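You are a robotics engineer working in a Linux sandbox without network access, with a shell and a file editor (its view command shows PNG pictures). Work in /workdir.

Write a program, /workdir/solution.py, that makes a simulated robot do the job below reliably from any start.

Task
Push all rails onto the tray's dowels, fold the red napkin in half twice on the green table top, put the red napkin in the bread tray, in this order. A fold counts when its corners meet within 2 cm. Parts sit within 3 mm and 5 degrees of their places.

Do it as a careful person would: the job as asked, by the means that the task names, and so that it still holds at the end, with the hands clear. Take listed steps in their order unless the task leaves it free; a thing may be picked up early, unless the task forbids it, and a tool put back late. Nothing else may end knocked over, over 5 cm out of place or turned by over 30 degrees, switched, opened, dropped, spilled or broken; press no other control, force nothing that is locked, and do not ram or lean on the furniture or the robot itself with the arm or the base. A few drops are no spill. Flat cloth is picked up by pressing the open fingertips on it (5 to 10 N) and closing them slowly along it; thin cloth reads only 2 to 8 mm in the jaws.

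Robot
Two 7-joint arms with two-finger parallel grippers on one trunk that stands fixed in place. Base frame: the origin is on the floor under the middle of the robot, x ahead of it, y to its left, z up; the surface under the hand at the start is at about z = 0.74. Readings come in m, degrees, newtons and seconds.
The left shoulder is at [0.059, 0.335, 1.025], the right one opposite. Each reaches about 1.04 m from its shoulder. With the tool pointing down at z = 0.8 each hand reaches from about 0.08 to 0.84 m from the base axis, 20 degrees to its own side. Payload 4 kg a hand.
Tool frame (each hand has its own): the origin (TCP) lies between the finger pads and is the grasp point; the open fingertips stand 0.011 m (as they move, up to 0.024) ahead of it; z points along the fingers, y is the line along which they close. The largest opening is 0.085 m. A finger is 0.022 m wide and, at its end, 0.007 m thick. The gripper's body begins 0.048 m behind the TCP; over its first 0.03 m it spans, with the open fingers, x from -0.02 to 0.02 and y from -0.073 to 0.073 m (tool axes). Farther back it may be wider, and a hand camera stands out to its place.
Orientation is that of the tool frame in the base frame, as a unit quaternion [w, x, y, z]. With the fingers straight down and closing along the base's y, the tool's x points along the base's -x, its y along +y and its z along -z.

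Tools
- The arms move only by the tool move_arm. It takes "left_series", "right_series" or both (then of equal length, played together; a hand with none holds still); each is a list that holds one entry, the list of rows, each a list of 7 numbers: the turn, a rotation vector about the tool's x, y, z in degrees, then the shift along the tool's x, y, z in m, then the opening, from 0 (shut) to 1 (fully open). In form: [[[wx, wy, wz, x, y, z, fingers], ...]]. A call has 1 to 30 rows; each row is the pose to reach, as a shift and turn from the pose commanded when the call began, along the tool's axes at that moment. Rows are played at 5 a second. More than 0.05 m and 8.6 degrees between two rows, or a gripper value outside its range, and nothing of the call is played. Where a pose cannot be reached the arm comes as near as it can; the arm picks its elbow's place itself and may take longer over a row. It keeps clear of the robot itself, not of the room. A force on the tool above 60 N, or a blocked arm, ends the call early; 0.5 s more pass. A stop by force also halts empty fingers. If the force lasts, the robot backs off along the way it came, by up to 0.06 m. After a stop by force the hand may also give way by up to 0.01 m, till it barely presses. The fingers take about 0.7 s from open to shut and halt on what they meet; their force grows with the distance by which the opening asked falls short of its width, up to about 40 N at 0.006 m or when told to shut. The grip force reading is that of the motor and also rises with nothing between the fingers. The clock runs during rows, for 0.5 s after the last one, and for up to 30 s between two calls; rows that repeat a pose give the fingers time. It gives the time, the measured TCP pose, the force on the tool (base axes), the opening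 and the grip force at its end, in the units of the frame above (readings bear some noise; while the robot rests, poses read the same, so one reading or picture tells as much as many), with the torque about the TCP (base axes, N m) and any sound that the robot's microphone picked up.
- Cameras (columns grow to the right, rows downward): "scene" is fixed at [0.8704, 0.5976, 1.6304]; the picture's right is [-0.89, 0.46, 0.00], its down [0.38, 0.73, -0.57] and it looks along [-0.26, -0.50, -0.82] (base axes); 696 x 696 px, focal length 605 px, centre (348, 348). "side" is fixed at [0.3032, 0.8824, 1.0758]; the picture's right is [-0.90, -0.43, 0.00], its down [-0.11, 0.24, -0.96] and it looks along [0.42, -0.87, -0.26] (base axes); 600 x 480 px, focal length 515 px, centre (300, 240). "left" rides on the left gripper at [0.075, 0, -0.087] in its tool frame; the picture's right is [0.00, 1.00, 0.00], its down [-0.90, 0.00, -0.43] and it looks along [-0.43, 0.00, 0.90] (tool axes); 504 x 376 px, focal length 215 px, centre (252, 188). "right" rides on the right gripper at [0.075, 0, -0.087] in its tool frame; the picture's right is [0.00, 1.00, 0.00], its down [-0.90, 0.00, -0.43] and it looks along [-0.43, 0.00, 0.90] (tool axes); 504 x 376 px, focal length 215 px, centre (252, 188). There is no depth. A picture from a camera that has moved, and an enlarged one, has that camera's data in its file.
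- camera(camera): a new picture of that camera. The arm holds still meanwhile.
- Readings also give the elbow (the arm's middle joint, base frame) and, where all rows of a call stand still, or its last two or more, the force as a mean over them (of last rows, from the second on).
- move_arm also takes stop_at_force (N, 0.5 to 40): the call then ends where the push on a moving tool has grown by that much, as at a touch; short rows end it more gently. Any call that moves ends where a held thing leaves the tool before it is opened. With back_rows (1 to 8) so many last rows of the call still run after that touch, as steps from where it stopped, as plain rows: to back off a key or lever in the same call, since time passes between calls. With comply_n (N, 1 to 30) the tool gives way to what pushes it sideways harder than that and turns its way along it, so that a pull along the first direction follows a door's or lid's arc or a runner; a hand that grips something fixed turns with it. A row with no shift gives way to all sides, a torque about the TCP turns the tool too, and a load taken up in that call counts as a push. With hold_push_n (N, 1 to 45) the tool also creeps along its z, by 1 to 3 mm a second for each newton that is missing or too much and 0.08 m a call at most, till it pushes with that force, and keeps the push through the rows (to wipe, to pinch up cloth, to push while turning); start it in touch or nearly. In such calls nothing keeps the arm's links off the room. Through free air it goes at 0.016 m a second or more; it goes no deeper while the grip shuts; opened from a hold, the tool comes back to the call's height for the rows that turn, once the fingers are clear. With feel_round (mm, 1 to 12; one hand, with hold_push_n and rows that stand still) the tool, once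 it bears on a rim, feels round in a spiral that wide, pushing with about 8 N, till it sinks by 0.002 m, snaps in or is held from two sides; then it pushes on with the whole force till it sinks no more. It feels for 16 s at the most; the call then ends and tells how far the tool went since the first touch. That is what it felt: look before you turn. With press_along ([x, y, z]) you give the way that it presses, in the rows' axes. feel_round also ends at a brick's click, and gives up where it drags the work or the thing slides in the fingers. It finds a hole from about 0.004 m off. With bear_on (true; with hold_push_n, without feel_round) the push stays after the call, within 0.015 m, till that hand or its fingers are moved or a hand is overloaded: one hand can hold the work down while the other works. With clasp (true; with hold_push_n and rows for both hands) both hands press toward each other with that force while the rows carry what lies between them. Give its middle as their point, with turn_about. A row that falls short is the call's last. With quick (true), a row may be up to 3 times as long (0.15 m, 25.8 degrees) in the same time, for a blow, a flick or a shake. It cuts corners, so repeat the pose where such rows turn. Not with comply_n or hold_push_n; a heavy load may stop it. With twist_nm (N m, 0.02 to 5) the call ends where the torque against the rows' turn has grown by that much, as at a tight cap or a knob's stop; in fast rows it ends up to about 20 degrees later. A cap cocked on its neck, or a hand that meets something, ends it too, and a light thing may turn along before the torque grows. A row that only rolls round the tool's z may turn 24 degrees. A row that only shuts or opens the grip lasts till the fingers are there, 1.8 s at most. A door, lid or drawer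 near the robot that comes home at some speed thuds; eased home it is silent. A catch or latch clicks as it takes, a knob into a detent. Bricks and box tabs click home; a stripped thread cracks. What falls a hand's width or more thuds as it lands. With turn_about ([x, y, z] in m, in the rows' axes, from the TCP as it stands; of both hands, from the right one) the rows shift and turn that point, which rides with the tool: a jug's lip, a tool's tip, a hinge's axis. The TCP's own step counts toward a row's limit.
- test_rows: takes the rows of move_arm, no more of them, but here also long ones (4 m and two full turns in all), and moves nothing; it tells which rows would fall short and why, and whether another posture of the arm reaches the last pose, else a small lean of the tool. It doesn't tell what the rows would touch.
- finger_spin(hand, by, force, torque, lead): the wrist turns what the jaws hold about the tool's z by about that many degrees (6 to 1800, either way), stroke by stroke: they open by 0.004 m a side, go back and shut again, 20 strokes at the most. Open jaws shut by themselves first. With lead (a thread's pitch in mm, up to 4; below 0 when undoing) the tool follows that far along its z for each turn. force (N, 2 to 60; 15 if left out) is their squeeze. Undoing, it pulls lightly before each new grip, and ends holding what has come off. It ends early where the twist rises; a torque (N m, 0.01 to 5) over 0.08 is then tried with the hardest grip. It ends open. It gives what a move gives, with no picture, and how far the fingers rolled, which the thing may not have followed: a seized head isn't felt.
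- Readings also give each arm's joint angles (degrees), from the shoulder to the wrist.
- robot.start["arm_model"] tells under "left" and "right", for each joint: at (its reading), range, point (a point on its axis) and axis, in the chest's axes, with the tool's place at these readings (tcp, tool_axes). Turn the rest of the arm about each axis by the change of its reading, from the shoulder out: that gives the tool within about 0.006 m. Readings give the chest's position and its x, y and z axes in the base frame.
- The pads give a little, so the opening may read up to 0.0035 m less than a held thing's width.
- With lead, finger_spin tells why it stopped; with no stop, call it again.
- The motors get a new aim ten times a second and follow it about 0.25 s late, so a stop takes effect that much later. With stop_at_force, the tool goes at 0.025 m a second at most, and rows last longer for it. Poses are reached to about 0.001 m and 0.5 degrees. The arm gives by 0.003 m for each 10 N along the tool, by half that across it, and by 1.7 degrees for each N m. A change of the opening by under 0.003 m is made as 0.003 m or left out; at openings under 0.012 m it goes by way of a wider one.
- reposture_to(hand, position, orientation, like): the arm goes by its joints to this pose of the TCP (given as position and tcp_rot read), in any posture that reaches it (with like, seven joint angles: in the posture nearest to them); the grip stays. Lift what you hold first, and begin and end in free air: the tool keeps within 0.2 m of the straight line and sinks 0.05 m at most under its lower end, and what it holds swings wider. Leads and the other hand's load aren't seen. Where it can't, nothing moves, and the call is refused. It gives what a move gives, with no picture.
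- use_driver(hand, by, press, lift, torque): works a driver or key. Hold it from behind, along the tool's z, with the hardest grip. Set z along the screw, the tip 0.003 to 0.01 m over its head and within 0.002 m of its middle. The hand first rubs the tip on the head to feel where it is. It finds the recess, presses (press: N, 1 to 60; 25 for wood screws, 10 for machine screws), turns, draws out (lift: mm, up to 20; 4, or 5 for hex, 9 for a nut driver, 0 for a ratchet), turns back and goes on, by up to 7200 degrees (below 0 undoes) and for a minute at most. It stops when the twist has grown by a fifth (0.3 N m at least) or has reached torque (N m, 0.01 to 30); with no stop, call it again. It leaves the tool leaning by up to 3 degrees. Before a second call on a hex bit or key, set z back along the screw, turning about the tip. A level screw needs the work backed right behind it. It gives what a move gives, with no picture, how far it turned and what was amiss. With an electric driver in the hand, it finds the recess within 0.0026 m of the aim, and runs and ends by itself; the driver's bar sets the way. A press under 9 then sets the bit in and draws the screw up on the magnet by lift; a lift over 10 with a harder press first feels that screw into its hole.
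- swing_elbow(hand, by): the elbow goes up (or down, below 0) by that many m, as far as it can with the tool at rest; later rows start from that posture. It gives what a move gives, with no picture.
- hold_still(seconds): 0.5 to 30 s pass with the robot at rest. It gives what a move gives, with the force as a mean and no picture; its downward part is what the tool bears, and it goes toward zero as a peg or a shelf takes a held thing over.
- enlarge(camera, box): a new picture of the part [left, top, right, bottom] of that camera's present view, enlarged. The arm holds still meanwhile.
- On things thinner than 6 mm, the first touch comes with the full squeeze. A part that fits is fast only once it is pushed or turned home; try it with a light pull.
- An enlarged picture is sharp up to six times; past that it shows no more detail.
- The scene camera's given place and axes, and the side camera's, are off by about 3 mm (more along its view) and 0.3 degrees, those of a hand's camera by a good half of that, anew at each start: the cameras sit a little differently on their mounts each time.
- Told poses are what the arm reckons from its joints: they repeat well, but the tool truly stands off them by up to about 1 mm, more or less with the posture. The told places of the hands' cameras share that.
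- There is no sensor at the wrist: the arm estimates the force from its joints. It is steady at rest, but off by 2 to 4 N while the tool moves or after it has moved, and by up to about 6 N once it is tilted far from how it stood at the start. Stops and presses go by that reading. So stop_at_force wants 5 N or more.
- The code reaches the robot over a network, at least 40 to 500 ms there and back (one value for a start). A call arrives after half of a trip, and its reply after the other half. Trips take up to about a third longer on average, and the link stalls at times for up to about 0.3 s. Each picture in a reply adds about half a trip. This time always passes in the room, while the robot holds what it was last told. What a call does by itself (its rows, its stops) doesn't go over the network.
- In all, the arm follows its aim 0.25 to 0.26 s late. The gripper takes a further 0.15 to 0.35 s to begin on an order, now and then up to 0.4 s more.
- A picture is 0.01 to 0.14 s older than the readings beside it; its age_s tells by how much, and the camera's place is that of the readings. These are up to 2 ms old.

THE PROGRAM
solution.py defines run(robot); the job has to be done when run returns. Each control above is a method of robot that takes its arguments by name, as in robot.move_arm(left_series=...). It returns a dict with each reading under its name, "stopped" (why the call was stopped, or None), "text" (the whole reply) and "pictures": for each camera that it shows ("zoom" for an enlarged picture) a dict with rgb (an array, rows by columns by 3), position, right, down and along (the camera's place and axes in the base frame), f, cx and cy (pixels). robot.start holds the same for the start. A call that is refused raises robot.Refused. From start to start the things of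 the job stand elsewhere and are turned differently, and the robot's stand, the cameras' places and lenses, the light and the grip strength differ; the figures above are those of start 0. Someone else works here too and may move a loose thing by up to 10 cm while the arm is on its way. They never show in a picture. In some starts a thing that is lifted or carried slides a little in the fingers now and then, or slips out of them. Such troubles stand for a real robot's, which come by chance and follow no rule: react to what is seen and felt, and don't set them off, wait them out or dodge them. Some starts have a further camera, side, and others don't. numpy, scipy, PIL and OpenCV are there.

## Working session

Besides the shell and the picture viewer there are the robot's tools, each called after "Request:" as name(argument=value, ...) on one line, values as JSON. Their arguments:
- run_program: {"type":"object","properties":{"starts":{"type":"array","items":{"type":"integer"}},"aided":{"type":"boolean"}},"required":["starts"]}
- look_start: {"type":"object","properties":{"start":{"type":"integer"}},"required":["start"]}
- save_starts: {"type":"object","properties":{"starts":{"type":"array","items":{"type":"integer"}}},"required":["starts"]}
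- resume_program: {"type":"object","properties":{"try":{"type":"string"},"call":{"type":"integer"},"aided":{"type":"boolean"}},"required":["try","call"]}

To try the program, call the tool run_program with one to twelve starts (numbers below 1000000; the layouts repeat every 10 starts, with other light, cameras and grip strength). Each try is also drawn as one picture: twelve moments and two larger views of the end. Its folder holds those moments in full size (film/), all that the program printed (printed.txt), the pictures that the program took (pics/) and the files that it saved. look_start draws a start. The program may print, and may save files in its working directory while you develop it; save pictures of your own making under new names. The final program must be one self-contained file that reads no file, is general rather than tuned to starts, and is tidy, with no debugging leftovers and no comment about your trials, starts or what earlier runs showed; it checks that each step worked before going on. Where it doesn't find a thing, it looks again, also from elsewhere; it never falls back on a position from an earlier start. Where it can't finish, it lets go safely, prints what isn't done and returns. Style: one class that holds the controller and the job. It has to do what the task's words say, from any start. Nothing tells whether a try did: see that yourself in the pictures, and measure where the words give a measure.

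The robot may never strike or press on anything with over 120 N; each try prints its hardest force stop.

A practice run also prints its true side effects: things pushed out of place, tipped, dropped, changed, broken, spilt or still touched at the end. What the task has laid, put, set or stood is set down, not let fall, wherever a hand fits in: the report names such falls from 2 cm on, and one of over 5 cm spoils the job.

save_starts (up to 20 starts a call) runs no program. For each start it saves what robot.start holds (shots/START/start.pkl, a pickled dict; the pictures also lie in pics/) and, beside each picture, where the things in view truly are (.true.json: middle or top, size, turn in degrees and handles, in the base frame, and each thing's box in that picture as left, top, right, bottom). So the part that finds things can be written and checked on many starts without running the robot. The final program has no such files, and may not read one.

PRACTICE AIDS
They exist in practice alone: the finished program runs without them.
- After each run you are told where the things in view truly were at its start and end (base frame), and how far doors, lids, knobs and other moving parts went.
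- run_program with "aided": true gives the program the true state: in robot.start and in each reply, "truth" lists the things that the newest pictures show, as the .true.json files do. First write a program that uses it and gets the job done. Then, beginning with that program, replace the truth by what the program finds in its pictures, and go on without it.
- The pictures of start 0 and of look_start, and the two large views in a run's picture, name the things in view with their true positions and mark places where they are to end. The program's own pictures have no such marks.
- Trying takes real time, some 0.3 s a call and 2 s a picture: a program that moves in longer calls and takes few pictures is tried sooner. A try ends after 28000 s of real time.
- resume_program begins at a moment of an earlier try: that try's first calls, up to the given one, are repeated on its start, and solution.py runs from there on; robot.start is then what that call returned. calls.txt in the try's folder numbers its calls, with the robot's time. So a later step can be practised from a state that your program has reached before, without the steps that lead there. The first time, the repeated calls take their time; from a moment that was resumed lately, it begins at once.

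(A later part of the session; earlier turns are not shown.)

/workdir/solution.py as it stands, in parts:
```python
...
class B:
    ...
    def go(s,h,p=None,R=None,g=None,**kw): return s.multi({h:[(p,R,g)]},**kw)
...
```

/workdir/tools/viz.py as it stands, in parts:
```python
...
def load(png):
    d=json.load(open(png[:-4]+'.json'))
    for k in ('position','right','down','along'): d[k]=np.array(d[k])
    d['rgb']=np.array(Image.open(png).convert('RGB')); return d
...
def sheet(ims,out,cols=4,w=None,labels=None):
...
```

View /tmp/m.png

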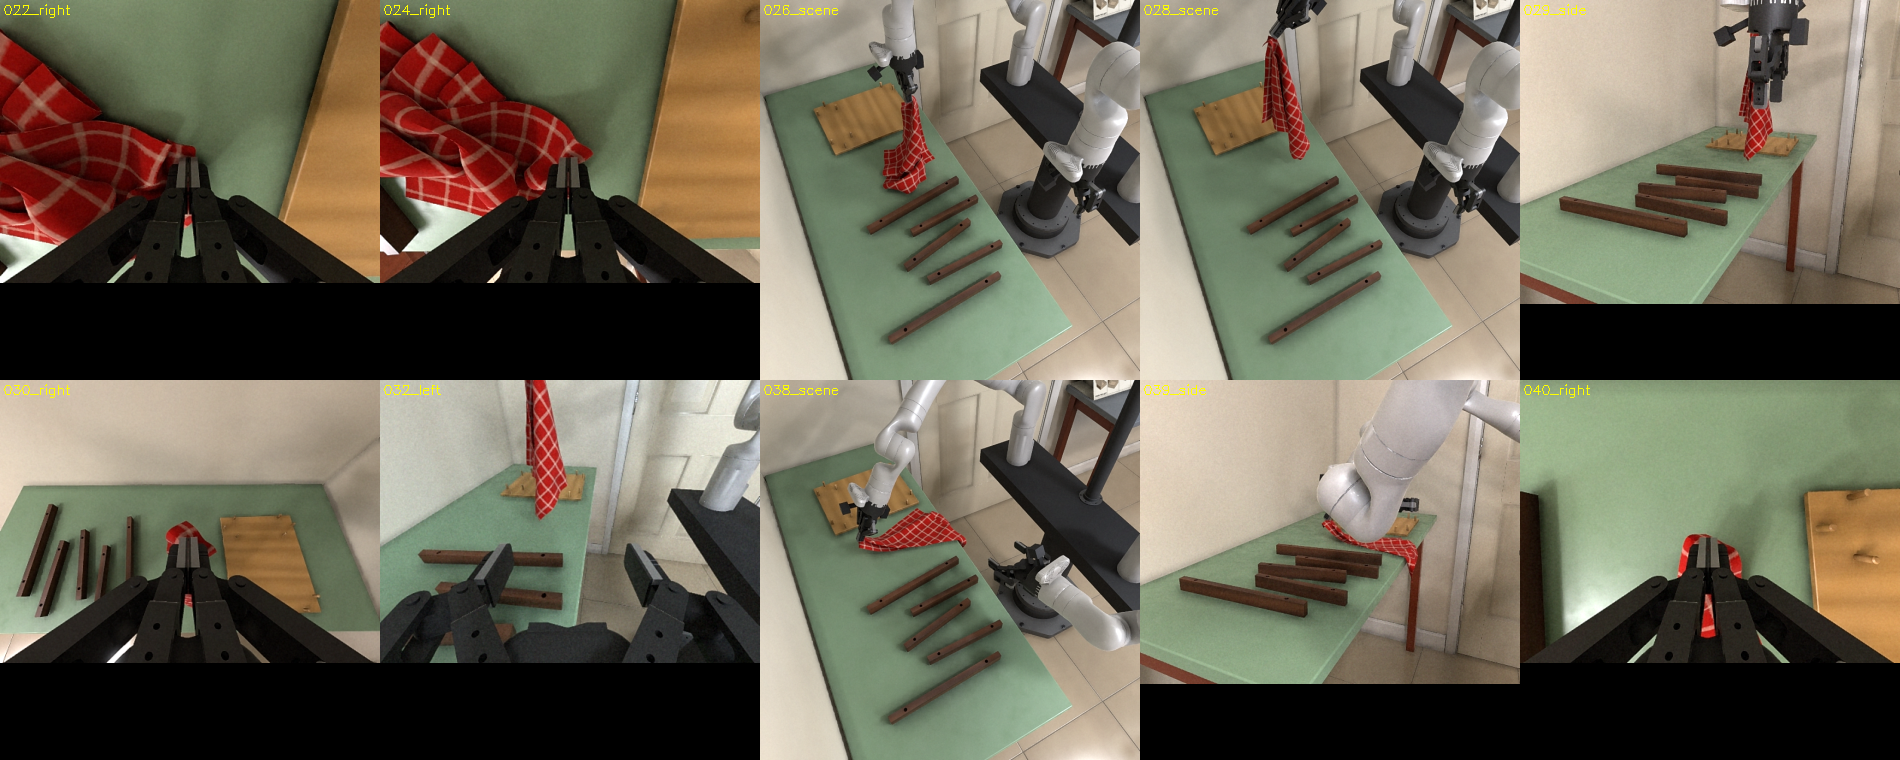

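```bash
cd /workdir; python3 -c "
import pickle
for i in range(20):
    s=pickle.load(open(f'shots/{i}/start.pkl','rb'))
    print(i,s['left_position'],s['left_tcp_rot'],s['left_joint angles'],s['right_tcp_rot'],s['right_joint angles'])
"; sed 's/ err.*J / J /' runs/006_start2/printed.txt | cut -c1-100 | head -3; grep -o 'gap [0-9.]* [0-9.]*' runs/006_start2/printed.txt | tr '\n' ';'
```

```text
0 [0.4933, 0.2279, 1.0205] [0.0, -0.001, 1.0, 0.0] [-10.0, 23.7, -34.4, 85.7, 13.6, 74.7, 154.3] [0.001, 0.001, 1.0, 0.0] [-26.3, 32.3, -66.3, 82.2, 29.5, 84.2, 140.5]
1 [0.5076, 0.1945, 1.0063] [0.0, 0.001, 1.0, 0.001] [-13.7, 31.9, -50.6, 82.8, 24.9, 76.9, 141.8] [0.0, 0.0, 1.0, 0.001] [-2.8, 31.8, -40.6, 75.6, 20.3, 79.8, 142.9]
2 [0.3058, 0.5771, 1.0841] [-0.001, 0.0, 1.0, 0.0] [-44.2, 5.2, 1.2, 94.0, -0.1, 80.8, -134.5] [0.0, 0.0, 1.0, 0.0] [-9.6, 30.9, -48.7, 75.3, 22.9, 83.7, 142.7]
3 [0.4931, 0.2288, 1.0634] [0.0, 0.0, 1.0, 0.0] [-25.8, 32.7, -68.2, 79.1, 30.2, 87.8, 139.9] [0.0, 0.0, 1.0, 0.0] [-11.1, 32.8, -48.0, 83.6, 24.6, 74.5, 141.2]
4 [0.4448, 0.1168, 1.0869] [0.001, 0.0, 1.0, 0.001] [8.0, 20.4, -31.2, 77.0, 10.6, 85.4, 141.6] [0.0, 0.0, 1.0, 0.0] [-37.4, 34.1, -78.7, 85.3, 33.4, 87.6, 139.3]
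5 [0.5046, 0.2014, 1.0528] [0.001, 0.0, 1.0, -0.001] [-4.1, 24.4, -31.3, 77.9, 12.5, 81.0, 153.1] [0.001, 0.0, 1.0, 0.0] [-29.1, 28.8, -64.7, 82.1, 25.9, 85.1, 145.2]
6 [0.3613, 0.6921, 1.0315] [-0.001, -0.001, 1.0, -0.001] [-39.6, 23.3, 16.5, 80.3, -6.6, 77.4, -123.8] [0.001, 0.001, 1.0, 0.001] [15.3, 21.6, -23.2, 78.2, 8.4, 81.7, 141.7]
7 [0.4765, 0.2604, 1.069] [0.0, 0.0, 1.0, 0.0] [-27.2, 24.0, -55.5, 82.7, 19.7, 83.6, 151.9] [0.0, 0.001, 1.0, 0.001] [-2.6, 20.8, -41.8, 85.1, 13.8, 79.5, 140.1]
8 [0.3278, 0.5532, 1.0709] [0.0, 0.001, 1.0, 0.0] [-32.2, 5.3, 8.7, 96.3, -0.8, 78.4, -138.8] [0.001, 0.0, 1.0, 0.0] [-26.4, 31.7, -64.6, 84.1, 28.8, 82.1, 141.3]
9 [0.506, 0.1986, 1.0123] [0.0, 0.0, 1.0, 0.0] [-5.9, 26.9, -34.7, 82.9, 15.5, 75.0, 150.1] [0.0, 0.0, 1.0, 0.0] [-9.8, 30.7, -46.5, 78.9, 22.0, 79.7, 143.5]
10 [0.4898, 0.235, 1.002] [0.0, 0.0, 1.0, -0.001] [-11.1, 23.9, -34.1, 89.1, 13.8, 71.3, 154.8] [0.001, 0.0, 1.0, 0.0] [-17.7, 15.6, -50.2, 89.1, 12.1, 80.8, 146.6]
11 [0.4781, 0.2582, 1.0759] [0.0, 0.0, 1.0, 0.001] [-27.7, 24.8, -57.8, 81.2, 20.9, 85.3, 150.7] [0.001, 0.0, 1.0, 0.001] [-27.3, 29.9, -62.5, 84.9, 26.6, 81.1, 143.9]
12 [0.4934, 0.2281, 1.0307] [0.0, 0.0, 1.0, 0.0] [-21.1, 28.8, -54.8, 84.0, 23.6, 79.3, 145.4] [0.0, 0.0, 1.0, 0.0] [-7.9, 30.4, -45.0, 76.5, 21.2, 81.5, 143.9]
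13 [0.5051, 0.1994, 0.9866] [0.0, 0.0, 1.0, 0.0] [-10.7, 30.2, -42.9, 86.1, 21.1, 72.0, 145.2] [0.0, 0.0, 1.0, 0.0] [-30.2, 33.5, -68.2, 88.4, 31.5, 79.5, 139.5]
14 [0.4453, 0.605, 1.0519] [0.0, 0.0, 1.0, 0.0] [-23.0, 23.1, 19.6, 77.1, -7.6, 81.1, -137.6] [0.0, 0.0, 1.0, 0.0] [-29.9, 33.5, -67.9, 88.1, 31.3, 79.6, 139.6]
15 [0.4965, 0.2219, 1.0309] [0.0, 0.0, 1.0, 0.0] [-6.7, 23.2, -30.5, 83.6, 11.9, 76.4, 155.4] [0.001, 0.0, 1.0, 0.001] [-23.0, 31.7, -63.5, 79.3, 28.2, 85.8, 141.1]
16 [0.5353, 0.3036, 1.0107] [0.001, 0.0, 1.0, 0.0] [-33.0, 39.9, -67.8, 80.4, 36.8, 83.5, 146.2] [0.0, 0.0, 1.0, -0.001] [0.1, 32.4, -37.5, 75.9, 19.6, 78.1, 142.7]
17 [0.3961, 0.6613, 1.0014] [0.001, -0.002, 1.0, -0.001] [-48.7, 24.5, -5.9, 83.7, 2.4, 71.9, -137.6] [0.0, -0.001, 1.0, -0.001] [-28.3, 32.7, -64.6, 89.2, 30.1, 77.4, 140.6]
18 [0.4235, 0.6319, 0.9977] [-0.001, 0.001, 1.0, 0.0] [-34.4, 24.5, 8.3, 84.2, -3.6, 71.6, -136.8] [0.0, 0.0, 1.0, 0.0] [-31.5, 39.5, -61.9, 80.9, 34.8, 79.9, 149.3]
19 [0.5007, 0.2112, 1.0354] [0.0, 0.0, 1.0, 0.0] [-9.6, 25.5, -38.1, 81.4, 15.7, 78.4, 151.1] [0.001, 0.0, 1.0, -0.001] [0.6, 19.6, -36.3, 86.0, 11.8, 78.2, 142.2]
go r [ 0.554 -0.33   0.86 ] J [ -6  30 -23  87  13  65  67] t 7.2 real 9.9  ['left hand out of reach
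go l [0.45 0.35 1.02] J [  26   62  130  101  -50  118 -176] t 7.2 real 9.9  ['left hand out of reac
go r [ 0.554 -0.33   0.779] J [ -5  36 -22  94  16  53  64] t 8.5 real 2.3  
gap 0.058 0.1;gap 0.0851 0.2;gap 0.0339 0.1;gap 0.0 16.4;gap 0.0 16.0;gap 0.0 16.0;gap 0.0 16.6;gap 0.0 16.7;gap 0.0339 0.0;gap 0.0339 0.1;gap 0.0367 0.1;gap 0.0367 0.0;gap 0.0 16.3;gap 0.0 16.3;gap 0.0 16.7;gap 0.0 15.9;gap 0.0851 0.1;gap 0.0 16.4;gap 0.0 16.1;gap 0.0 16.3;
```

```bash
cd /workdir
cat > src/a_head.py <<'E'
"""Build the bread tray, fold the napkin twice and lay it in the tray."""
from collections import namedtuple

import cv2
import numpy as np
from scipy.spatial.transform import Rotation

Pose = namedtuple("Pose", "p R")
Way = namedtuple("Way", "p R opening", defaults=(None, None, None))
Rail = namedtuple("Rail", "kind pose standing")

HANDS = ("left", "right")
SIDE = {"left": 1.0, "right": -1.0}
UP = np.array([0.0, 0.0, 1.0])

# The robot (m).
SHOULDER = {hand: np.array([0.059, 0.335 * SIDE[hand], 1.025]) for hand in HANDS}
WRIST = 0.31            # from the TCP back to the wrist
REACH = 0.712           # from the shoulder to the wrist, the elbow still bent
JAW = 0.085
TIP = 0.0245            # from the TCP to the shut fingertips

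# The parts (m). The tray's x runs along it, toward the end with the divider.
RAIL_SIZE = {"short": np.array([0.234, 0.016, 0.03]), "long": np.array([0.328, 0.016, 0.03])}
RAIL_HOLE = {"short": 0.085, "long": 0.12}
TRAY_SIZE = np.array([0.33, 0.27, 0.01])
TRAY_TOP = 0.012
DOWEL = 0.024
SLOTS = {
    "far": ("short", 0.156, 0.0),
    "divider": ("short", 0.086, 0.0),
    "near": ("short", -0.156, 0.0),
    "right": ("long", 0.0, -0.126),
    "left": ("long", 0.0, 0.126),
}
RAIL_LEAN = 30.0        # degrees; the hand's camera then looks about straight down

# The map of the table: rows along x, columns along y.
MAP_ORIGIN = np.array([0.3, -1.0])
MAP_SHAPE = (440, 1000)
CELL = 0.002


class Setback(Exception):
    """A step did not work; it may be tried again."""


def unit(v):
    return np.asarray(v, float) / max(np.linalg.norm(v), 1e-9)


def wrap(angle, period=360.0):
    return (angle + period / 2) % period - period / 2


def level(heading):
    """The level unit vector with this heading."""
    return np.array([np.cos(np.radians(heading)), np.sin(np.radians(heading)), 0.0])


def heading_of(v):
    return float(np.degrees(np.arctan2(v[1], v[0])))


def turn(axis, degrees):
    return Rotation.from_rotvec(np.asarray(axis, float) * degrees, degrees=True).as_matrix()


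def rotvec(R):
    return Rotation.from_matrix(R).as_rotvec(degrees=True)


def tool(heading, lean=0.0, toward=None):
    """A tool that points down, its camera on the side of `heading`, its tip leaning `toward`."""
    toward = heading if toward is None else toward
    return turn(level(toward - 90), lean) @ turn(UP, heading) @ np.diag([1.0, -1.0, -1.0])


def swing_and_heading(R):
    """A tool's orientation as its tilt from straight down (rotation vector) and its heading."""
    axis = np.cross(-UP, R[:, 2])
    swing = unit(axis) * np.degrees(np.arctan2(np.linalg.norm(axis), -R[2, 2]))
    return swing, heading_of(turn(swing, -1) @ R[:, 0])


def compose(a, b):
    return Pose(a.p + a.R @ b.p, a.R @ b.R)


def inverse(a):
    return Pose(-a.R.T @ a.p, a.R.T)


def project(view, points):
    """Pixel places (the first pixel's middle is at 0, 0) of points in the base frame."""
    d = np.asarray(points, float) - view["position"]
    depth = np.maximum(d @ view["along"], 1e-3)
    return np.stack([view["cx"] - 0.5 + view["f"] * (d @ view["right"]) / depth,
                     view["cy"] - 0.5 + view["f"] * (d @ view["down"]) / depth], -1)


def sample(image, uv):
    """An image's values at a 2-D array of pixel places; zero outside it."""
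    uv = np.clip(uv, -1e4, 1e4).astype(np.float32)
    return cv2.remap(np.asarray(image, np.float32), uv[..., 0], uv[..., 1], cv2.INTER_LINEAR)


def disc(radius):
    return cv2.getStructuringElement(cv2.MORPH_ELLIPSE, (2 * int(radius) + 1,) * 2)


def morph(mask, operation, radius):
    return cv2.morphologyEx(mask.astype(np.uint8), operation, disc(radius)) > 0


def largest(mask):
    """The largest connected part of a mask."""
    count, labels, stats, _ = cv2.connectedComponentsWithStats(mask.astype(np.uint8))
    return labels == 1 + np.argmax(stats[1:, cv2.CC_STAT_AREA]) if count > 1 else mask > 0


def cells(points):
    """Map places (column, row) of points in the base frame."""
    return ((np.asarray(points)[..., :2] - MAP_ORIGIN) / CELL)[..., ::-1]


def box_points(pose, length, width):
    """The four corners of a level rectangle."""
    signs = np.array([[1, 1, 0], [1, -1, 0], [-1, -1, 0], [-1, 1, 0]])
    return pose.p + (signs * [length / 2, width / 2, 0]) @ pose.R.T


def footprint(pose, length, width):
    mask = np.zeros(MAP_SHAPE, np.uint8)
    cv2.fillConvexPoly(mask, np.round(cells(box_points(pose, length, width))).astype(np.int32), 1)
    return mask > 0


class Job:
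    """The controller and the job."""

    def __init__(self, robot):
        self.robot = robot
        self.now = robot.start
        self.aim = {hand: self.pose(hand) for hand in HANDS}
        self.opening = {hand: min(1.0, self.gap(hand) / JAW) for hand in HANDS}
        self.table_z = 0.74
        self.table = np.zeros(MAP_SHAPE, bool)
        self.table_colour = {}
        self.tray = None
        self.tray_home = None
        self.seated = set()
        rows, columns = np.indices(MAP_SHAPE)
        self.grid = np.stack([MAP_ORIGIN[0] + rows * CELL, MAP_ORIGIN[1] + columns * CELL,
                              np.zeros(MAP_SHAPE)], -1)
E
cat > src/b_motion.py <<'E'

    # ------------------------------------------------------------------ motion

    def pose(self, hand):
        w, x, y, z = self.now[hand + "_tcp_rot"]
        return Pose(np.array(self.now[hand + "_position"], float),
                    Rotation.from_quat([x, y, z, w]).as_matrix())

    def gap(self, hand):
        return self.now[hand + "_finger_gap"]

    @staticmethod
    def spare_reach(hand, p, R):
        """How much farther from the shoulder the wrist could be at this pose."""
        return REACH - np.linalg.norm(p - WRIST * R[:, 2] - SHOULDER[hand], axis=-1)

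    def plan(self, paths, step, rows):
        """Poses and openings, row by row, along each hand's ways. The wrist never winds up."""
        state, plans = {}, {hand: [] for hand in paths}
        for hand in paths:
            swing, heading = swing_and_heading(self.aim[hand].R)
            wrist = -SIDE[hand] * self.now[hand + "_joint angles"][6]
            state[hand] = np.r_[self.aim[hand].p, swing, wrist + wrap(heading - wrist),
                                self.opening[hand]]
        for leg in range(max(len(ways) for ways in paths.values())):
            goals, count = {}, rows
            for hand, ways in paths.items():
                way = ways[leg] if leg < len(ways) else Way()
                goal = goals[hand] = state[hand].copy()
                if way.p is not None:
                    goal[:3] = way.p
                if way.R is not None:
                    goal[3:6], goal[6] = swing_and_heading(way.R)
                if way.opening is not None:
                    goal[7] = way.opening
                change = goal - state[hand]
                angle = np.linalg.norm(change[3:6]) + abs(change[6])
                count = max(count, int(np.ceil(np.linalg.norm(change[:3]) / step - 1e-6)),
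                            int(np.ceil(angle / 8.4 - 1e-6)))
            for hand in paths:
                for s in np.linspace(state[hand], goals[hand], count + 1)[1:]:
                    plans[hand].append((Pose(s[:3], turn(s[3:6], 1) @ tool(s[6])), s[7]))
            state = goals
        return plans

    def play(self, paths, step=0.045, rows=1, settle=0, **options):
        """Move hands through their ways together. True if `stop_at_force` met something."""
        plans = {hand: plan + plan[-1:] * settle
                 for hand, plan in self.plan(paths, step, rows).items()}
        while any(plans.values()):
            series = {hand: [[*map(float, rotvec(self.aim[hand].R.T @ pose.R)),
                              *map(float, self.aim[hand].R.T @ (pose.p - self.aim[hand].p)),
                              float(np.clip(opening, 0, 1))] for pose, opening in plan[:30]]
                      for hand, plan in plans.items()}
            count = min(next((i for i, row in enumerate(part) if np.linalg.norm(row[:3]) > 170),
                             len(part)) for part in series.values())
            self.now = self.robot.move_arm(
                **{hand + "_series": [part[:count]] for hand, part in series.items()}, **options)
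            stopped = self.now["stopped"]
            for hand, plan in plans.items():
                self.aim[hand], self.opening[hand] = plan[count - 1]
                if stopped or "hold_push_n" in options or "out of reach" in self.now["text"]:
                    self.aim[hand] = self.pose(hand)
                del plan[:count]
            if stopped:
                if "stop_at_force" in options and "as much as was asked" in stopped:
                    return True
                raise Setback(stopped)
        return False

    def move(self, hand, p=None, R=None, opening=None, **options):
        return self.play({hand: [Way(p, R, opening)]}, **options)

    def shift(self, hand, by, **options):
        return self.move(hand, self.aim[hand].p + by, **options)

    def travel(self, paths, **options):
        """Move through free air and make sure that the hands arrive."""
        for _ in range(3):
            self.play(paths, **options)
            short = {}
            for hand, ways in paths.items():
                goal = Pose(*(next((way[i] for way in ways[::-1] if way[i] is not None),
                                   self.aim[hand][i]) for i in (0, 1)))
                there = self.pose(hand)
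                if (np.linalg.norm(there.p - goal.p) > 0.004
                        or np.linalg.norm(rotvec(there.R.T @ goal.R)) > 1.5):
                    self.aim[hand] = there
                    short[hand] = [Way(*goal)]
            if not short:
                return
            paths = short
        raise Setback("the %s hand does not get to its place" % " and ".join(paths))

    def trim(self, hand, goal, tolerance=0.0004):
        """Bring the measured pose onto the goal, in free air."""
        for _ in range(3):
            there, aim = self.pose(hand), self.aim[hand]
            if (np.linalg.norm((goal.p - there.p) * [1, 1, 0.4]) < tolerance
                    and np.linalg.norm(rotvec(there.R.T @ goal.R)) < 0.25):
                return
            self.move(hand, aim.p + goal.p - there.p, goal.R @ there.R.T @ aim.R,
                      step=0.02, settle=1)

    def rise(self, hand, height):
        """The way straight up to a height above the table, if the hand is lower."""
        p = self.aim[hand].p
        return Way(np.r_[p[:2], max(p[2], self.table_z + height)])
E
cat > src/c_vision.py <<'E'

    # ------------------------------------------------------------------ vision

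    def look(self, camera, box=None):
        """A new picture, or an enlarged part of one, with its materials told apart."""
        if box is None:
            picture = self.robot.camera(camera=camera)["pictures"][camera]
        else:
            picture = self.robot.enlarge(camera=camera, box=box)["pictures"]["zoom"]
        return self.classify(camera, picture)

    def classify(self, camera, picture):
        """Masks of table, rails, tray and napkin, by their colours relative to the table's."""
        view = dict(picture, camera=camera, rgb=np.asarray(picture["rgb"], np.float32))
        for key in ("position", "right", "down", "along"):
            view[key] = np.asarray(picture[key], float)
        logs = np.log(cv2.GaussianBlur(view["rgb"], (0, 0), 1.0) + 4)
        colour = np.dstack([logs[..., 0] - logs[..., 1], logs[..., 1] - logs[..., 2], logs.mean(2)])
        greenish = (colour[..., 0] < -0.02) & (colour[..., 1] - colour[..., 0] > 0.22)
        greenish = morph(greenish & (colour[..., 2] > np.log(25)), cv2.MORPH_OPEN, 3)
        if greenish.mean() > 0.04:
            self.table_colour[camera] = np.median(colour[greenish], axis=0)
        red, yellow, light = np.moveaxis(
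            colour - self.table_colour.get(camera, np.array([-0.17, 0.19, 4.3])), 2, 0)
        view["light"] = light
        view["green"] = (red < 0.12) & (yellow - red > -0.17) & (light > -1.3)
        view["red"] = morph(red - 1.2 * yellow > 0.78, cv2.MORPH_OPEN, 1)
        scale = view["f"] / max(view["position"][2] - self.table_z, 0.1)
        view["napkin"] = morph(view["red"], cv2.MORPH_CLOSE, np.clip(0.005 * scale, 2, 14))
        wood = (red > 0.25) & ~view["napkin"]
        view["tray"] = wood & (yellow > 0.16)
        view["rail"] = wood & (yellow <= 0.16) & (yellow > -0.15) & (light < 0.2)
        view["backdrop"] = view["green"] | view["tray"]
        return view

    def mapped(self, views, name, height):
        """For each cell of the map, how many views show that material at that height."""
        points = self.grid + (self.table_z + height) * UP
        return sum((sample(view[name], project(view, points)) > 0.5).astype(np.int32)
                   for view in views)

    def map_table(self, views):
        """Widen the known table top by what these views show of it."""
        green = morph(self.mapped(views, "green", 0.0) > 0, cv2.MORPH_OPEN, 8)
        known = largest(morph(green | self.table, cv2.MORPH_CLOSE, 15)) & (green | self.table)
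        if known.any():
            hull = cv2.convexHull(cv2.findNonZero(known.astype(np.uint8)))
            self.table = cv2.fillConvexPoly(np.zeros(MAP_SHAPE, np.uint8), hull, 1) > 0

    def inside_table(self, points):
        """How far points lie inside the table's edge."""
        depth = cv2.distanceTransform(self.table.astype(np.uint8), cv2.DIST_L2, 5) * CELL
        return sample(depth, cells(points).reshape(1, -1, 2)).reshape(np.shape(points)[:-1])

    def find_rectangles(self, evidence, sizes, least, limit):
        """Rectangles (name, pose) that cover the positive cells of a map and end where they do."""
        found = []
        rows, columns = np.nonzero(evidence > 0)
        if len(rows) < 50:
            return found
        centre = np.array([columns.max() + columns.min(), rows.max() + rows.min()]) / 2
        half = int(np.hypot(np.ptp(rows), np.ptp(columns)) / 2) + 20
        offsets = np.arange(-half, half + 1)
        candidates = []
        for heading in np.arange(-90.0, 90.0, 2.0):
            along, across = level(heading)[1::-1], level(heading + 90)[1::-1]
            matrix = np.c_[along, across, centre - half * (along + across)]
            turned = cv2.warpAffine(evidence.astype(np.float32), matrix, (len(offsets),) * 2,
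                                    flags=cv2.INTER_LINEAR | cv2.WARP_INVERSE_MAP)
            for name, (length, width) in sizes.items():
                n, m = int(length / CELL) // 2, max(int(width / CELL) // 2 - 1, 1)
                ends, sides = cv2.blur(turned, (9, 2 * m + 1)), cv2.blur(turned, (2 * n - 1, 3))
                score = (cv2.blur(turned, (2 * n - 1, 2 * m + 1))
                         - 0.25 * np.maximum(np.roll(ends, n + 6, 1), np.roll(ends, -n - 6, 1))
                         - 0.05 * (np.roll(sides, m + 4, 0) + np.roll(sides, -m - 4, 0)))
                peaks = (score > least) & (score >= cv2.dilate(score, np.ones((9, 31))))
                for row, column in zip(*np.nonzero(peaks)):
                    place = MAP_ORIGIN + CELL * (matrix @ [column, row, 1])[::-1]
                    candidates.append((score[row, column], name,
                                       Pose(np.r_[place, self.table_z], turn(UP, heading))))
        taken = np.zeros(MAP_SHAPE, bool)
        for _, name, pose in sorted(candidates, key=lambda c: -c[0])[:400]:
            area = footprint(pose, *sizes[name])
            if len(found) < limit and taken[area].mean() < 0.25:
                found.append((name, pose))
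                taken |= footprint(pose, sizes[name][0], sizes[name][1] + 0.008)
        return found

    @staticmethod
    def outline(view, pose, size):
        """Points (box frame) on a box's outline in a view, the edges' directions and numbers."""
        eye = pose.R.T @ (view["position"] - pose.p)
        points, directions, numbers = [], [], []
        for axis in (0, 1):
            other = 1 - axis
            places = np.arange(-size[axis] / 2 + 0.003, size[axis] / 2 - 0.0029,
                               min(0.004, size[axis] / 8))
            for sign in (-1, 1):
                edge = np.zeros((len(places), 3))
                edge[:, axis], edge[:, other] = places, sign * size[other] / 2
                edge[:, 2] = size[2] / 2 * (-1 if sign * eye[other] > size[other] / 2 else 1)
                points.append(edge)
                directions.append(np.tile(np.eye(3)[axis], (len(places), 1)))
                numbers.append(np.full(len(places), 2 * axis + (sign > 0)))
        return np.vstack(points), np.vstack(directions), np.concatenate(numbers)

    def edge_offsets(self, view, pose, size, inside, outside, radius):
        """Where a view shows a box's outline: points, pixel normals, offsets, edge numbers."""
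        points, directions, numbers = self.outline(view, pose, size)
        world = pose.p + points @ pose.R.T
        uv = project(view, world)
        tangent = project(view, world + 0.001 * directions @ pose.R.T) - uv
        tangent /= np.maximum(np.linalg.norm(tangent, axis=1, keepdims=True), 1e-9)
        normal = tangent[:, ::-1] * [1, -1]
        normal *= np.sign(np.sum(normal * (uv - project(view, pose.p)), 1, keepdims=True))
        scale = view["f"] / max(np.median((world - view["position"]) @ view["along"]), 0.05)
        reach = int(max(radius * scale, 2) * 2) + 9
        steps = np.arange(-reach, reach + 1) / 2
        lines = uv[:, None] + normal[:, None] * steps[:, None]

        def profile(image):
            return sum(sample(image, lines + tangent[:, None] * k) for k in (-1, 0, 1)) / 3

        index = np.arange(9, len(steps) - 9)
        inner, outer = (cv2.blur(profile(view[name]), (5, 1)) for name in (inside, outside))
        score = inner[:, index - 5] + outer[:, index + 5]
        score += 0.2 * (inner[:, index - 2] + outer[:, index + 2])
        best = np.argmax(score - 0.1 * np.abs(steps[index]) / steps[-1], axis=1)
        each = np.arange(len(uv))
        rgb = profile(view["rgb"])[each[:, None], index[best][:, None] + np.arange(-8, 9)]
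        first, last = rgb[:, 1:4].mean(1), rgb[:, -4:-1].mean(1)
        contrast = np.maximum(np.sum((first - last) ** 2, 1), 1.0)
        share = np.einsum("nkc,nc->nk", rgb[:, 3:-3] - last[:, None], first - last)
        share = np.clip(share / contrast[:, None], 0, 1)
        offsets = steps[index[best]] - 2.75 + 0.5 * share.sum(1)
        good = score[each, best] > 1.75
        return points[good], normal[good], offsets[good], numbers[good]

    def fit_box(self, views, pose, size, inside, outside, freedom, radius, marks=()):
        """Fit a box to its outline. `freedom`: how far it may shift (m) and turn (degrees).

        `marks` are (view, point in the box frame, pixel place). Gives the pose and, for the
        edges -y, +y, -x and +x, the share of each that the best view confirms.
        """
        freedom = np.asarray(freedom, float) + 1e-7
        moved, support = np.zeros(6), np.zeros(4)
        nudges = np.eye(6) * np.r_[[1e-4] * 3, [1e-2] * 3]

        def stepped(change):
            return compose(pose, Pose(change[:3], turn(change[3:], 1)))

        for search in (radius, radius / 2, min(radius / 3, 0.003), 0.0015):
            parts = [(view, *self.edge_offsets(view, pose, size, inside, outside, search))
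                     for view in views]
            for view, point, uv in marks:
                miss = uv - project(view, pose.p + pose.R @ point)
                parts.append((view, np.tile(point, (16, 1)), np.tile(np.eye(2), (8, 1)),
                              np.tile(miss, 8), np.full(16, 4)))
            slopes, offsets = [], np.concatenate([part[3] for part in parts])
            if len(offsets) < 8:
                return pose, np.zeros(4)
            for view, points, normals, _, _ in parts:
                before = project(view, pose.p + points @ pose.R.T)
                slopes.append(np.stack([
                    np.sum((project(view, q.p + points @ q.R.T) - before) * normals, 1)
                    for q in map(stepped, nudges)], 1) / nudges.sum(0))
            slopes, change = np.vstack(slopes), np.zeros(6)
            for spread in (20.0, 5.0, 2.0, 1.0, 0.6, 0.6):
                weights = 1 / (1 + ((offsets - slopes @ change) / spread) ** 2) ** 2
                weighted = slopes.T * weights
                change = np.linalg.solve(weighted @ slopes + np.diag(freedom ** -2),
                                         weighted @ offsets - moved / freedom ** 2)
            fits = np.abs(offsets - slopes @ change) < 1.2
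            pose, moved, support = stepped(change), moved + change, np.zeros(4)
            totals = np.bincount(self.outline(views[0], pose, size)[2])
            for part, kept in zip(parts, np.split(fits, np.cumsum([len(p[3]) for p in parts]))):
                support = np.maximum(support, np.bincount(part[4][kept], minlength=5)[:4] / totals)
        return pose, support

    def find_hole(self, view, pose, place, search):
        """The pixel place of a rail's hole near `place` along its top, or None."""
        pitch = 0.00025
        along, across = np.meshgrid(place + np.arange(-search - 0.008, search + 0.008, pitch),
                                    np.arange(-0.0065, 0.0066, pitch), indexing="ij")
        points = pose.p + np.stack([along, across, np.full_like(along, 0.015)], -1) @ pose.R.T
        uv = project(view, points)
        seen = sample(np.ones(view["light"].shape), uv) > 0.99
        if seen.mean() < 0.3:
            return None
        grey = sample(view["rgb"][..., 0], uv)
        usual = np.percentile(grey[seen], 60)
        dark = np.clip((0.85 - grey / usual) / 0.3, 0, 1) * seen
        score = (cv2.filter2D(dark, -1, disc(15) / disc(15).sum())
                 - cv2.blur(dark, (41, 81)))[:, dark.shape[1] // 2]
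        score[:28] = score[-28:] = 0
        row = int(np.argmax(score))
        weights = dark * (np.hypot(along - along[row, 0], across) < 0.0062)
        if score[row] < 0.35 or not seen[row - 22:row + 23].all():
            return None
        return project(view, np.tensordot(weights, points, 2) / weights.sum())
E
cat > src/d_rails.py <<'E'

    # ------------------------------------------------------------------ the tray

    def lookout(self, hand):
        """The way to a hand's resting place, from where its camera looks down on the table."""
        return Way(np.array([0.62, 0.14 + 0.26 * SIDE[hand], self.table_z + 0.25]),
                   tool(0, 25), 1.0)

    def survey(self, aside=0.0):
        """Pictures of the table from both hands and from the scene camera."""
        paths = {hand: [self.rise(hand, 0.13), self.lookout(hand)] for hand in HANDS}
        for ways in paths.values():
            ways[1].p[1] += aside
        self.travel(paths)
        views = [self.look(camera) for camera in (*HANDS, "scene")]
        self.map_table(views)
        return views

    def find_tray(self, views):
        """Find the tray anywhere in these views."""
        wood = self.mapped(views, "tray", TRAY_TOP) > 0
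        wood = largest(morph(wood & self.table, cv2.MORPH_OPEN, 6))
        evidence = np.where(self.mapped(views, "green", TRAY_TOP) > 0, -1.0, wood)
        for _, pose in self.find_rectangles(evidence, {"tray": TRAY_SIZE[:2]}, 0.45, 1):
            if self.tray is not None and pose.R[:, 0] @ self.tray.R[:, 0] < 0:
                pose = Pose(pose.p, turn(UP, 180) @ pose.R)
            pose = Pose(pose.p + (TRAY_TOP - TRAY_SIZE[2] / 2) * UP, pose.R)
            pose, support = self.fit_box(views, pose, TRAY_SIZE, "tray", "green",
                                         [0.05, 0.05, 0, 0, 0, 10], 0.02)
            if min(support[:2].max(), support[2:].max()) > 0.15 or self.seated:
                self.tray = pose
                return
        raise Setback("the tray is not in view")

    def track_tray(self, views, radius=0.012):
        """Refine the tray's pose from close views; True if two of its edges confirm it."""
        pose, support = self.fit_box(views, self.tray, TRAY_SIZE, "tray", "green",
                                     [0.01, 0.01, 0, 0, 0, 3], radius)
        confirmed = min(support[:2].max(), support[2:].max()) > 0.1 and support.sum() > 0.45
        if confirmed:
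            self.tray = pose
        return confirmed

    def view_tray(self):
        """A picture from above the tray, which is looked for again if it is not there."""
        for attempt in range(3):
            above = np.r_[self.tray.p[:2] - [0.03, 0], self.table_z + 0.22]
            self.travel({"right": [self.rise("right", 0.12), Way(above, tool(0, 25))]})
            view = self.look("right")
            if self.track_tray([view], 0.02):
                return view
            self.find_tray([view, self.look("scene")][:2 if attempt else 1])
        raise Setback("the tray cannot be made out")

    def measure_tray(self):
        """Find the tray; its known size gives the table's height, its dowels its far end."""
        for aside in (0.0, -0.2, 0.2, 0.0):
            try:
                self.find_tray(self.survey(aside))
                view = self.view_tray()
                break
            except Setback as setback:
                print("Looking again:", setback)
        else:
            raise Setback("the tray was not found")
        self.map_table([view])
        pose, support = self.fit_box([view], self.tray, TRAY_SIZE, "tray", "green",
                                     [0.02, 0.02, 0.02, 0, 0, 3], 0.015)
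        if support[:2].min() > 0.3:
            self.tray, self.table_z = pose, pose.p[2] - TRAY_TOP + TRAY_SIZE[2] / 2
        grey = cv2.GaussianBlur(view["light"], (0, 0), 0.7)
        relief = np.sqrt(cv2.blur((grey - cv2.medianBlur(grey, 5)) ** 2, (9, 9)))
        _, x, _ = SLOTS["divider"]
        dowels = np.array([[[end * x, side * RAIL_HOLE["short"], 0.02] for side in (-1, 1)]
                           for end in (1, -1)])
        ahead, behind = sample(relief, project(view, self.tray.p + dowels @ self.tray.R.T)).sum(1)
        if behind > 2 * ahead:
            self.tray = Pose(self.tray.p, turn(UP, 180) @ self.tray.R)

    def slot_pose(self, slot, tray=None):
        """Where a slot's rail sits; its x is the heading from which the hand brings it."""
        tray = self.tray if tray is None else tray
        kind, x, y = SLOTS[slot]
        pose = compose(tray, Pose(np.array([x, y, TRAY_SIZE[2] / 2 + 0.015]),
                                  turn(UP, 90 if kind == "short" else 0)))
        if pose.R[:, 0] @ level(-90 if kind == "short" else 0) < 0:
            pose = Pose(pose.p, turn(UP, 180) @ pose.R)
        return pose

    def slot_in_reach(self, slot, tray=None):
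        grasp = self.rail_grasp(SLOTS[slot][0], self.slot_pose(slot, tray))
        return self.spare_reach("right", grasp.p + 0.04 * UP, grasp.R)

    def handle(self):
        """The dowel (tray frame) by which the tray is slid: a near one, away from the napkin."""
        end = -np.sign(self.tray.R[0, 0])
        return np.array([end * SLOTS["far"][1], end * RAIL_HOLE["short"], 0.0])

    def slide_tray(self, by):
        """Lift the tray's near end by a dowel, clear of the table's edge, and slide it."""
        hand, R = "right", tool(heading_of(self.tray.R[:, 0] * np.sign(self.tray.R[0, 0])))
        height = self.table_z + TRAY_TOP + TIP + 0.003

        def dowel():
            return np.r_[(self.tray.p + self.tray.R @ self.handle())[:2], height]

        self.travel({hand: [self.rise(hand, 0.11), Way(dowel() + 0.05 * UP, R, 0.36)]})
        self.track_tray([self.look(hand)], 0.006)
        if self.move(hand, dowel(), step=0.015, stop_at_force=10):
            self.shift(hand, 0.05 * UP)
            raise Setback("the fingers met something beside the dowel")
        self.move(hand, opening=0.0)
        held = 0.004 < self.gap(hand) < 0.011
        if held:
            there = self.aim[hand].p
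            self.play({hand: [Way(there + 0.006 * UP), Way(there + by + 0.006 * UP),
                              Way(there + by)]}, step=0.016, rows=2)
            self.tray = Pose(self.tray.p + by, self.tray.R)
        self.move(hand, opening=0.36)
        self.shift(hand, 0.06 * UP)
        if not held:
            raise Setback("the dowel was missed")

    def draw_tray_near(self, slots):
        """Slide the tray toward the robot until these slots are in reach."""
        for _ in range(4):
            if min(self.slot_in_reach(slot) for slot in slots) > 0:
                return
            self.view_tray()
            if self.tray_home is None:
                self.tray_home = self.tray
            way = unit(self.tray.R @ (self.handle() * [1.85, 1, 0]))
            for distance in np.arange(0.01, 0.3, 0.004):
                tray = Pose(self.tray.p + distance * way, self.tray.R)
                if (min(self.slot_in_reach(slot, tray) for slot in slots) > 0.008
                        or self.inside_table(tray.p) < 0.07):
                    break
            self.slide_tray(distance * way)
            self.view_tray()
        raise Setback("the tray's far dowels stay out of reach")

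    def put_tray_back(self):
        for _ in range(4):
            if self.tray_home is None:
                return
            self.view_tray()
            if np.linalg.norm(self.tray.p[:2] - self.tray_home.p[:2]) < 0.02:
                self.tray_home = None
                return
            self.slide_tray((self.tray_home.p - self.tray.p
                             + (self.tray_home.R - self.tray.R) @ self.handle()) * [1, 1, 0])
        raise Setback("the tray does not go back to its place")

    # ------------------------------------------------------------------ the rails

    def find_rails(self, views):
        """The loose rails on the table."""
        seen, green = (self.mapped(views, name, 0.027) for name in ("rail", "green"))
        free = morph(self.table, cv2.MORPH_DILATE, 3) & ~footprint(self.tray, *TRAY_SIZE[:2] + 0.03)
        evidence = np.where(green > 0, -1.0, (seen > 0) & free)
        sizes = {kind: size[:2] for kind, size in RAIL_SIZE.items()}
        return [Rail(kind, Pose(pose.p + 0.015 * UP, pose.R), True)
                for kind, pose in self.find_rectangles(evidence, sizes, 0.85, 5)]

    @staticmethod
    def rail_grasp(kind, pose):
        """The hand's pose on a rail: leaning along it, with the hole ahead in the camera's view."""
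        ahead = 0.012 if kind == "long" else 0.0
        return Pose(pose.p + pose.R @ [ahead, 0, 0.016], pose.R @ tool(0, RAIL_LEAN))

    def facing(self, hand, rail):
        """The rail's pose, turned end for end if the hand reaches it better so, and the reach."""
        options = []
        for half_turns in (0, 1):
            pose = Pose(rail.pose.p, turn(UP, 180 * half_turns) @ rail.pose.R)
            grasp = self.rail_grasp(rail.kind, pose)
            if abs(heading_of(pose.R[:, 0])) < 125:
                options.append((self.spare_reach(hand, grasp.p + 0.07 * UP, grasp.R), pose))
        return max(options, key=lambda option: option[0])

    def pick_rail(self, hand, rail):
        """Take a standing rail and lift it. Gives its pose in the tool's frame."""
        size, pose = RAIL_SIZE[rail.kind], self.facing(hand, rail)[1]
        other = HANDS[hand == "left"]
        grasp = self.rail_grasp(rail.kind, pose)
        self.travel({hand: [self.rise(hand, 0.11), Way(grasp.p + 0.075 * UP, grasp.R, 0.5)],
                     other: [self.rise(other, 0.11), self.lookout(other)]})
        for _ in range(3):
            view = self.look(hand)
            found, support = self.fit_box([view], pose, size, "rail", "green",
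                                          [0.02, 0.01, 0, 0, 0, 4], 0.012)
            hole = self.find_hole(view, found, RAIL_HOLE[rail.kind], 0.008)
            if support[:2].max() < 0.3 or support[:2].min() < 0.1 or hole is None:
                raise Setback("the rail is not where it was seen")
            moved, pose = np.linalg.norm(found.p - pose.p), found
            grasp = self.rail_grasp(rail.kind, pose)
            if moved < 0.006:
                break
            self.travel({hand: [Way(grasp.p + 0.075 * UP, grasp.R)]})
        self.play({hand: [Way(grasp.p + 0.04 * UP, grasp.R, 0.34), Way(grasp.p)]},
                  step=0.02, settle=1)
        self.move(hand, opening=0.0)
        if not 0.012 < self.gap(hand) < 0.019:
            raise Setback("the jaws did not close on the rail")
        there = self.pose(hand)
        along = unit(np.cross(UP, there.R[:, 1]))
        middle = there.p + along * (along @ (pose.p - there.p))
        pose = Pose(np.r_[middle[:2], self.table_z + 0.015], turn(UP, heading_of(along)))
        return compose(inverse(there), pose)

    def rail_in_hand(self, kind, held, slid):
        """Measure the held rail's pose in the tool's frame; `slid`: it may have sunk or tilted."""
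        view = self.look("right", [126, 0, 378, 188])
        there, size, mark = self.pose("right"), RAIL_SIZE[kind], np.array([RAIL_HOLE[kind], 0, 0.015])
        freedom = [0.02, 0.003, 0.01 * slid, 0, 5 * slid, 1]
        pose, _ = self.fit_box([view], compose(there, held), size, "rail", "backdrop", freedom, 0.005)
        hole = self.find_hole(view, pose, mark[0], 0.025)
        if hole is None:
            raise Setback("the rail has slid far in the fingers")
        pose, support = self.fit_box([view], pose, size, "rail", "backdrop", freedom, 0.002,
                                     [(view, mark, hole)])
        if support[:2].min() < 0.08:
            raise Setback("the held rail cannot be made out")
        return compose(inverse(there), pose), view

    def staging_place(self, kind, views):
        """A free place for a rail that both hands reach."""
        things = sum(self.mapped(views, name, 0.0) for name in ("rail", "tray", "napkin")) > 0
        things = morph(things & (self.mapped(views, "green", 0.0) == 0), cv2.MORPH_OPEN, 1)
        room = cv2.distanceTransform((self.table & ~things).astype(np.uint8), cv2.DIST_L2, 5) * CELL
        middles = self.grid[::5, ::5][room[::5, ::5] > 0.022] + (self.table_z + 0.015) * UP
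        best, half = (0.0, None), RAIL_SIZE[kind][0] / 2
        for heading in np.arange(-40.0, 41.0, 5.0) if len(middles) else ():
            R = turn(UP, heading)
            grasp = self.rail_grasp(kind, Pose(middles, R))
            line = middles[:, None] + np.linspace(-half, half, 25)[:, None] * R[:, 0]
            spare = [self.spare_reach(hand, grasp.p + 0.07 * UP, grasp.R) for hand in HANDS]
            score = np.min([*spare, sample(room, cells(line)).min(1) - 0.02], 0)
            score = np.minimum(score, 0.02) + 0.01 * spare[1] - 1e-5 * abs(heading)
            if score.max() > best[0]:
                best = score.max(), Pose(middles[np.argmax(score)], R)
        return best[1]

    def lay_rail(self, hand, held, pose):
        """Carry the held rail to a pose on the table, set it down and let go."""
        goal = compose(pose, inverse(held))
        self.travel({hand: [self.rise(hand, 0.085), Way(goal.p + 0.054 * UP, goal.R),
                            Way(goal.p + 0.012 * UP)]}, step=0.035)
        self.move(hand, goal.p - 0.004 * UP, step=0.004, stop_at_force=6)
        self.move(hand, opening=0.34)
        self.shift(hand, 0.05 * UP, step=0.025)

    def fetch_rail(self, kind, aside):
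        """Get a rail of this kind into the right hand, by way of the left one if need be."""
        views = self.survey(aside)
        rails = self.find_rails(views)
        wanted = [rail for rail in rails if rail.kind == kind]
        if not wanted:
            raise Setback("no %s rail is in view" % kind)
        rail = max(wanted, key=lambda rail: self.facing("right", rail)[0])
        if self.facing("right", rail)[0] < 0:
            place = self.staging_place(kind, views)
            if place is None or self.facing("left", rail)[0] < 0:
                raise Setback("the rail cannot be passed to the right hand")
            self.lay_rail("left", self.pick_rail("left", rail), place)
            rail = Rail(kind, place, True)
        return self.pick_rail("right", rail)

    def seat_rail(self, slot, held):
        """Bring the held rail over its dowels, line it up by eye and push it home."""
        hand, kind = "right", SLOTS[slot][0]
        held, _ = self.rail_in_hand(kind, held, False)
        as_gripped, (as_seen, _) = held, self.rail_in_hand(kind, held, True)
        for attempt in range(5):
            seat = self.slot_pose(slot)
            inward = unit((self.tray.p - seat.p) * [1, 1, 0]) * (-1 if slot == "divider" else 1)
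            goal = compose(seat, inverse(held))
            beside = goal.p + 0.03 * inward + 0.045 * UP
            if self.spare_reach(hand, beside, goal.R) < 0:
                beside = goal.p + 0.045 * UP
            ways = [Way(beside, goal.R)]
            if attempt == 0:
                ways = [self.rise(hand, 0.115), Way(np.r_[beside[:2], self.table_z + 0.115], goal.R),
                        *ways]
            self.travel({hand: ways}, step=0.04, settle=1)
            now_seen, close = self.rail_in_hand(kind, as_seen, True)
            slide = compose(inverse(as_seen), now_seen)
            if np.linalg.norm(slide.p) > 0.0012 or np.linalg.norm(rotvec(slide.R)) > 0.8:
                held = compose(as_gripped, slide)
            if not self.track_tray([self.look(hand), close]):
                self.view_tray()
                continue
            goal = compose(self.slot_pose(slot), inverse(held))
            if kind == "long":
                goal.p[:] -= 0.0003 * inward
            self.trim(hand, Pose(goal.p + (DOWEL + 0.012) * UP, goal.R))
            self.shift(hand, -(DOWEL + 0.012 + 0.006) * UP, step=0.005, stop_at_force=9)
            if self.pose(hand).p[2] < goal.p[2] + 0.003:
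                self.shift(hand, -0.003 * UP, step=0.0015)
                self.move(hand, self.pose(hand).p + 0.003 * UP, opening=0.34)
                self.shift(hand, 0.075 * UP, step=0.025, settle=1)
                self.aim[hand] = self.pose(hand)
                return
            self.move(hand, goal.p + 0.045 * UP, step=0.015)
        raise Setback("the rail does not go onto its dowels")

    def check_seat(self, slot):
        """Look whether the rail sits in its slot."""
        view, kind = self.look("right"), SLOTS[slot][0]
        self.track_tray([view], 0.006)
        seat = self.slot_pose(slot)
        pose, support = self.fit_box([view], seat, RAIL_SIZE[kind], "rail", "backdrop",
                                     [0.005, 0.005, 0, 0, 0, 3], 0.005)
        off = compose(inverse(seat), pose)
        if (support[:2].max() < 0.25 or np.linalg.norm(off.p) > 0.003
                or np.linalg.norm(rotvec(off.R)) > 2):
            raise Setback("the rail does not sit in the %s slot" % slot)

    def build_tray(self):
        """Push the five rails on; for those out of reach the tray is drawn nearer meanwhile."""
        self.measure_tray()
        shorts = sorted((slot for slot in SLOTS if SLOTS[slot][0] == "short"),
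                        key=lambda slot: -self.slot_pose(slot).p[0])
        for slot in (*shorts, "right", "left"):
            for attempt in range(8):
                try:
                    if slot in shorts[:2]:
                        self.draw_tray_near([slot])
                    else:
                        self.put_tray_back()
                    held = self.fetch_rail(SLOTS[slot][0], (0.0, 0.12, -0.12)[attempt % 3])
                    self.seat_rail(slot, held)
                    self.check_seat(slot)
                    self.seated.add(slot)
                    break
                except Setback as setback:
                    print("The %s rail, once more: %s" % (slot, setback))
                    self.let_go()
            else:
                raise Setback("the %s rail is not on its dowels" % slot)

    def let_go(self):
        for hand in HANDS:
            self.aim[hand] = self.pose(hand)
            if self.opening[hand] < 0.1:
                if self.gap(hand) > 0.004:
                    self.move(hand, np.r_[self.aim[hand].p[:2], self.table_z + 0.025], stop_at_force=6)
                self.move(hand, opening=0.4)
E
cat > src/z_run.py <<'E'

    def run(self):
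        self.build_tray()


def run(robot):
    Job(robot).run()
E
cat > tools/build.sh <<'E'
#!/bin/bash
cd /workdir; cat src/[a-z]_*.py $1 > ${2:-solution.py}; python3 -m py_compile ${2:-solution.py}
E
chmod +x tools/build.sh; tools/build.sh "" /tmp/sol.py
cat > tools/off1.py <<'E'
import sys,time; sys.path[:0]=['/workdir/tools','/tmp']
import viz, pickle, json, numpy as np
from sol import *
np.set_printoptions(precision=4,suppress=True)
class R: pass
ims=[]
for i in range(20):
    r=R(); r.start=pickle.load(open(f'/workdir/shots/{i}/start.pkl','rb')); j=Job(r); t=time.time()
    V=[j.classify(c,r.start['pictures'][c]) for c in ('left','right','scene')]
    j.map_table(V); t1=time.time()
    T=json.load(open(f'/workdir/shots/{i%10+10*(i%10 in(4,6,7))}/pics/000_scene.true.json'))['things']
    j.find_tray(V); t2=time.time(); rails=j.find_rails(V); t3=time.time()
    ty=[t for t in T if 'inside' in t['name']][0]['top'][1]
    out=[]
    for t in T:
        if 'rail' in t['name']:
            b=min(rails,key=lambda r:np.linalg.norm(r.pose.p-t['centre'])); d=(b.pose.p-t['centre'])*1000
            out.append('%s%s(%.0f,%.0f,%.0f)'%(b.kind[0],'' if b.kind in t['name'] else '!!!',d[0],d[1],wrap(heading_of(b.pose.R[:,0])-t['yaw'],180)))
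    rows,cols=np.nonzero(j.table)
    print(i,'tray',np.round((j.tray.p[:2]-[0.71,ty])*1000,1),round(heading_of(j.tray.R[:,0]),2),len(rails),' '.join(out),'table',np.round([0.3+rows.min()*CELL,0.3+rows.max()*CELL,-1+cols.min()*CELL-ty-.335,-1+cols.max()*CELL-ty-.335],3),'%.1f %.1f %.1f'%(t1-t,t2-t1,t3-t2))
    if i in (3,14):
        for v in V: ims.append(np.dstack([v['napkin']*255+v['rail']*110+v['tray']*230,v['green']*140+v['tray']*200,v['rail']*255]).astype(np.uint8))
viz.sheet(ims,'/tmp/m.png',3,450)
E
python3 tools/off1.py
```

```text
Traceback (most recent call last):
  File "/workdir/tools/off1.py", line 20, in <module>
    print(i,'tray',np.round((j.tray.p[:2]-[0.71,ty])*1000,1),round(heading_of(j.tray.R[:,0]),2),len(rails),' '.join(out),'table',np.round([0.3+rows.min()*CELL,0.3+rows.max()*CELL,-1+cols.min()*CELL-ty-.335,-1+cols.max()*CELL-ty-.335],3),'%.1f %.1f %.1f'%(t1-t,t2-t1,t3-t2))
                                                                                                                                                                                                                                                               ~~^~
TypeError: unsupported operand type(s) for -: 'float' and 'dict'
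```

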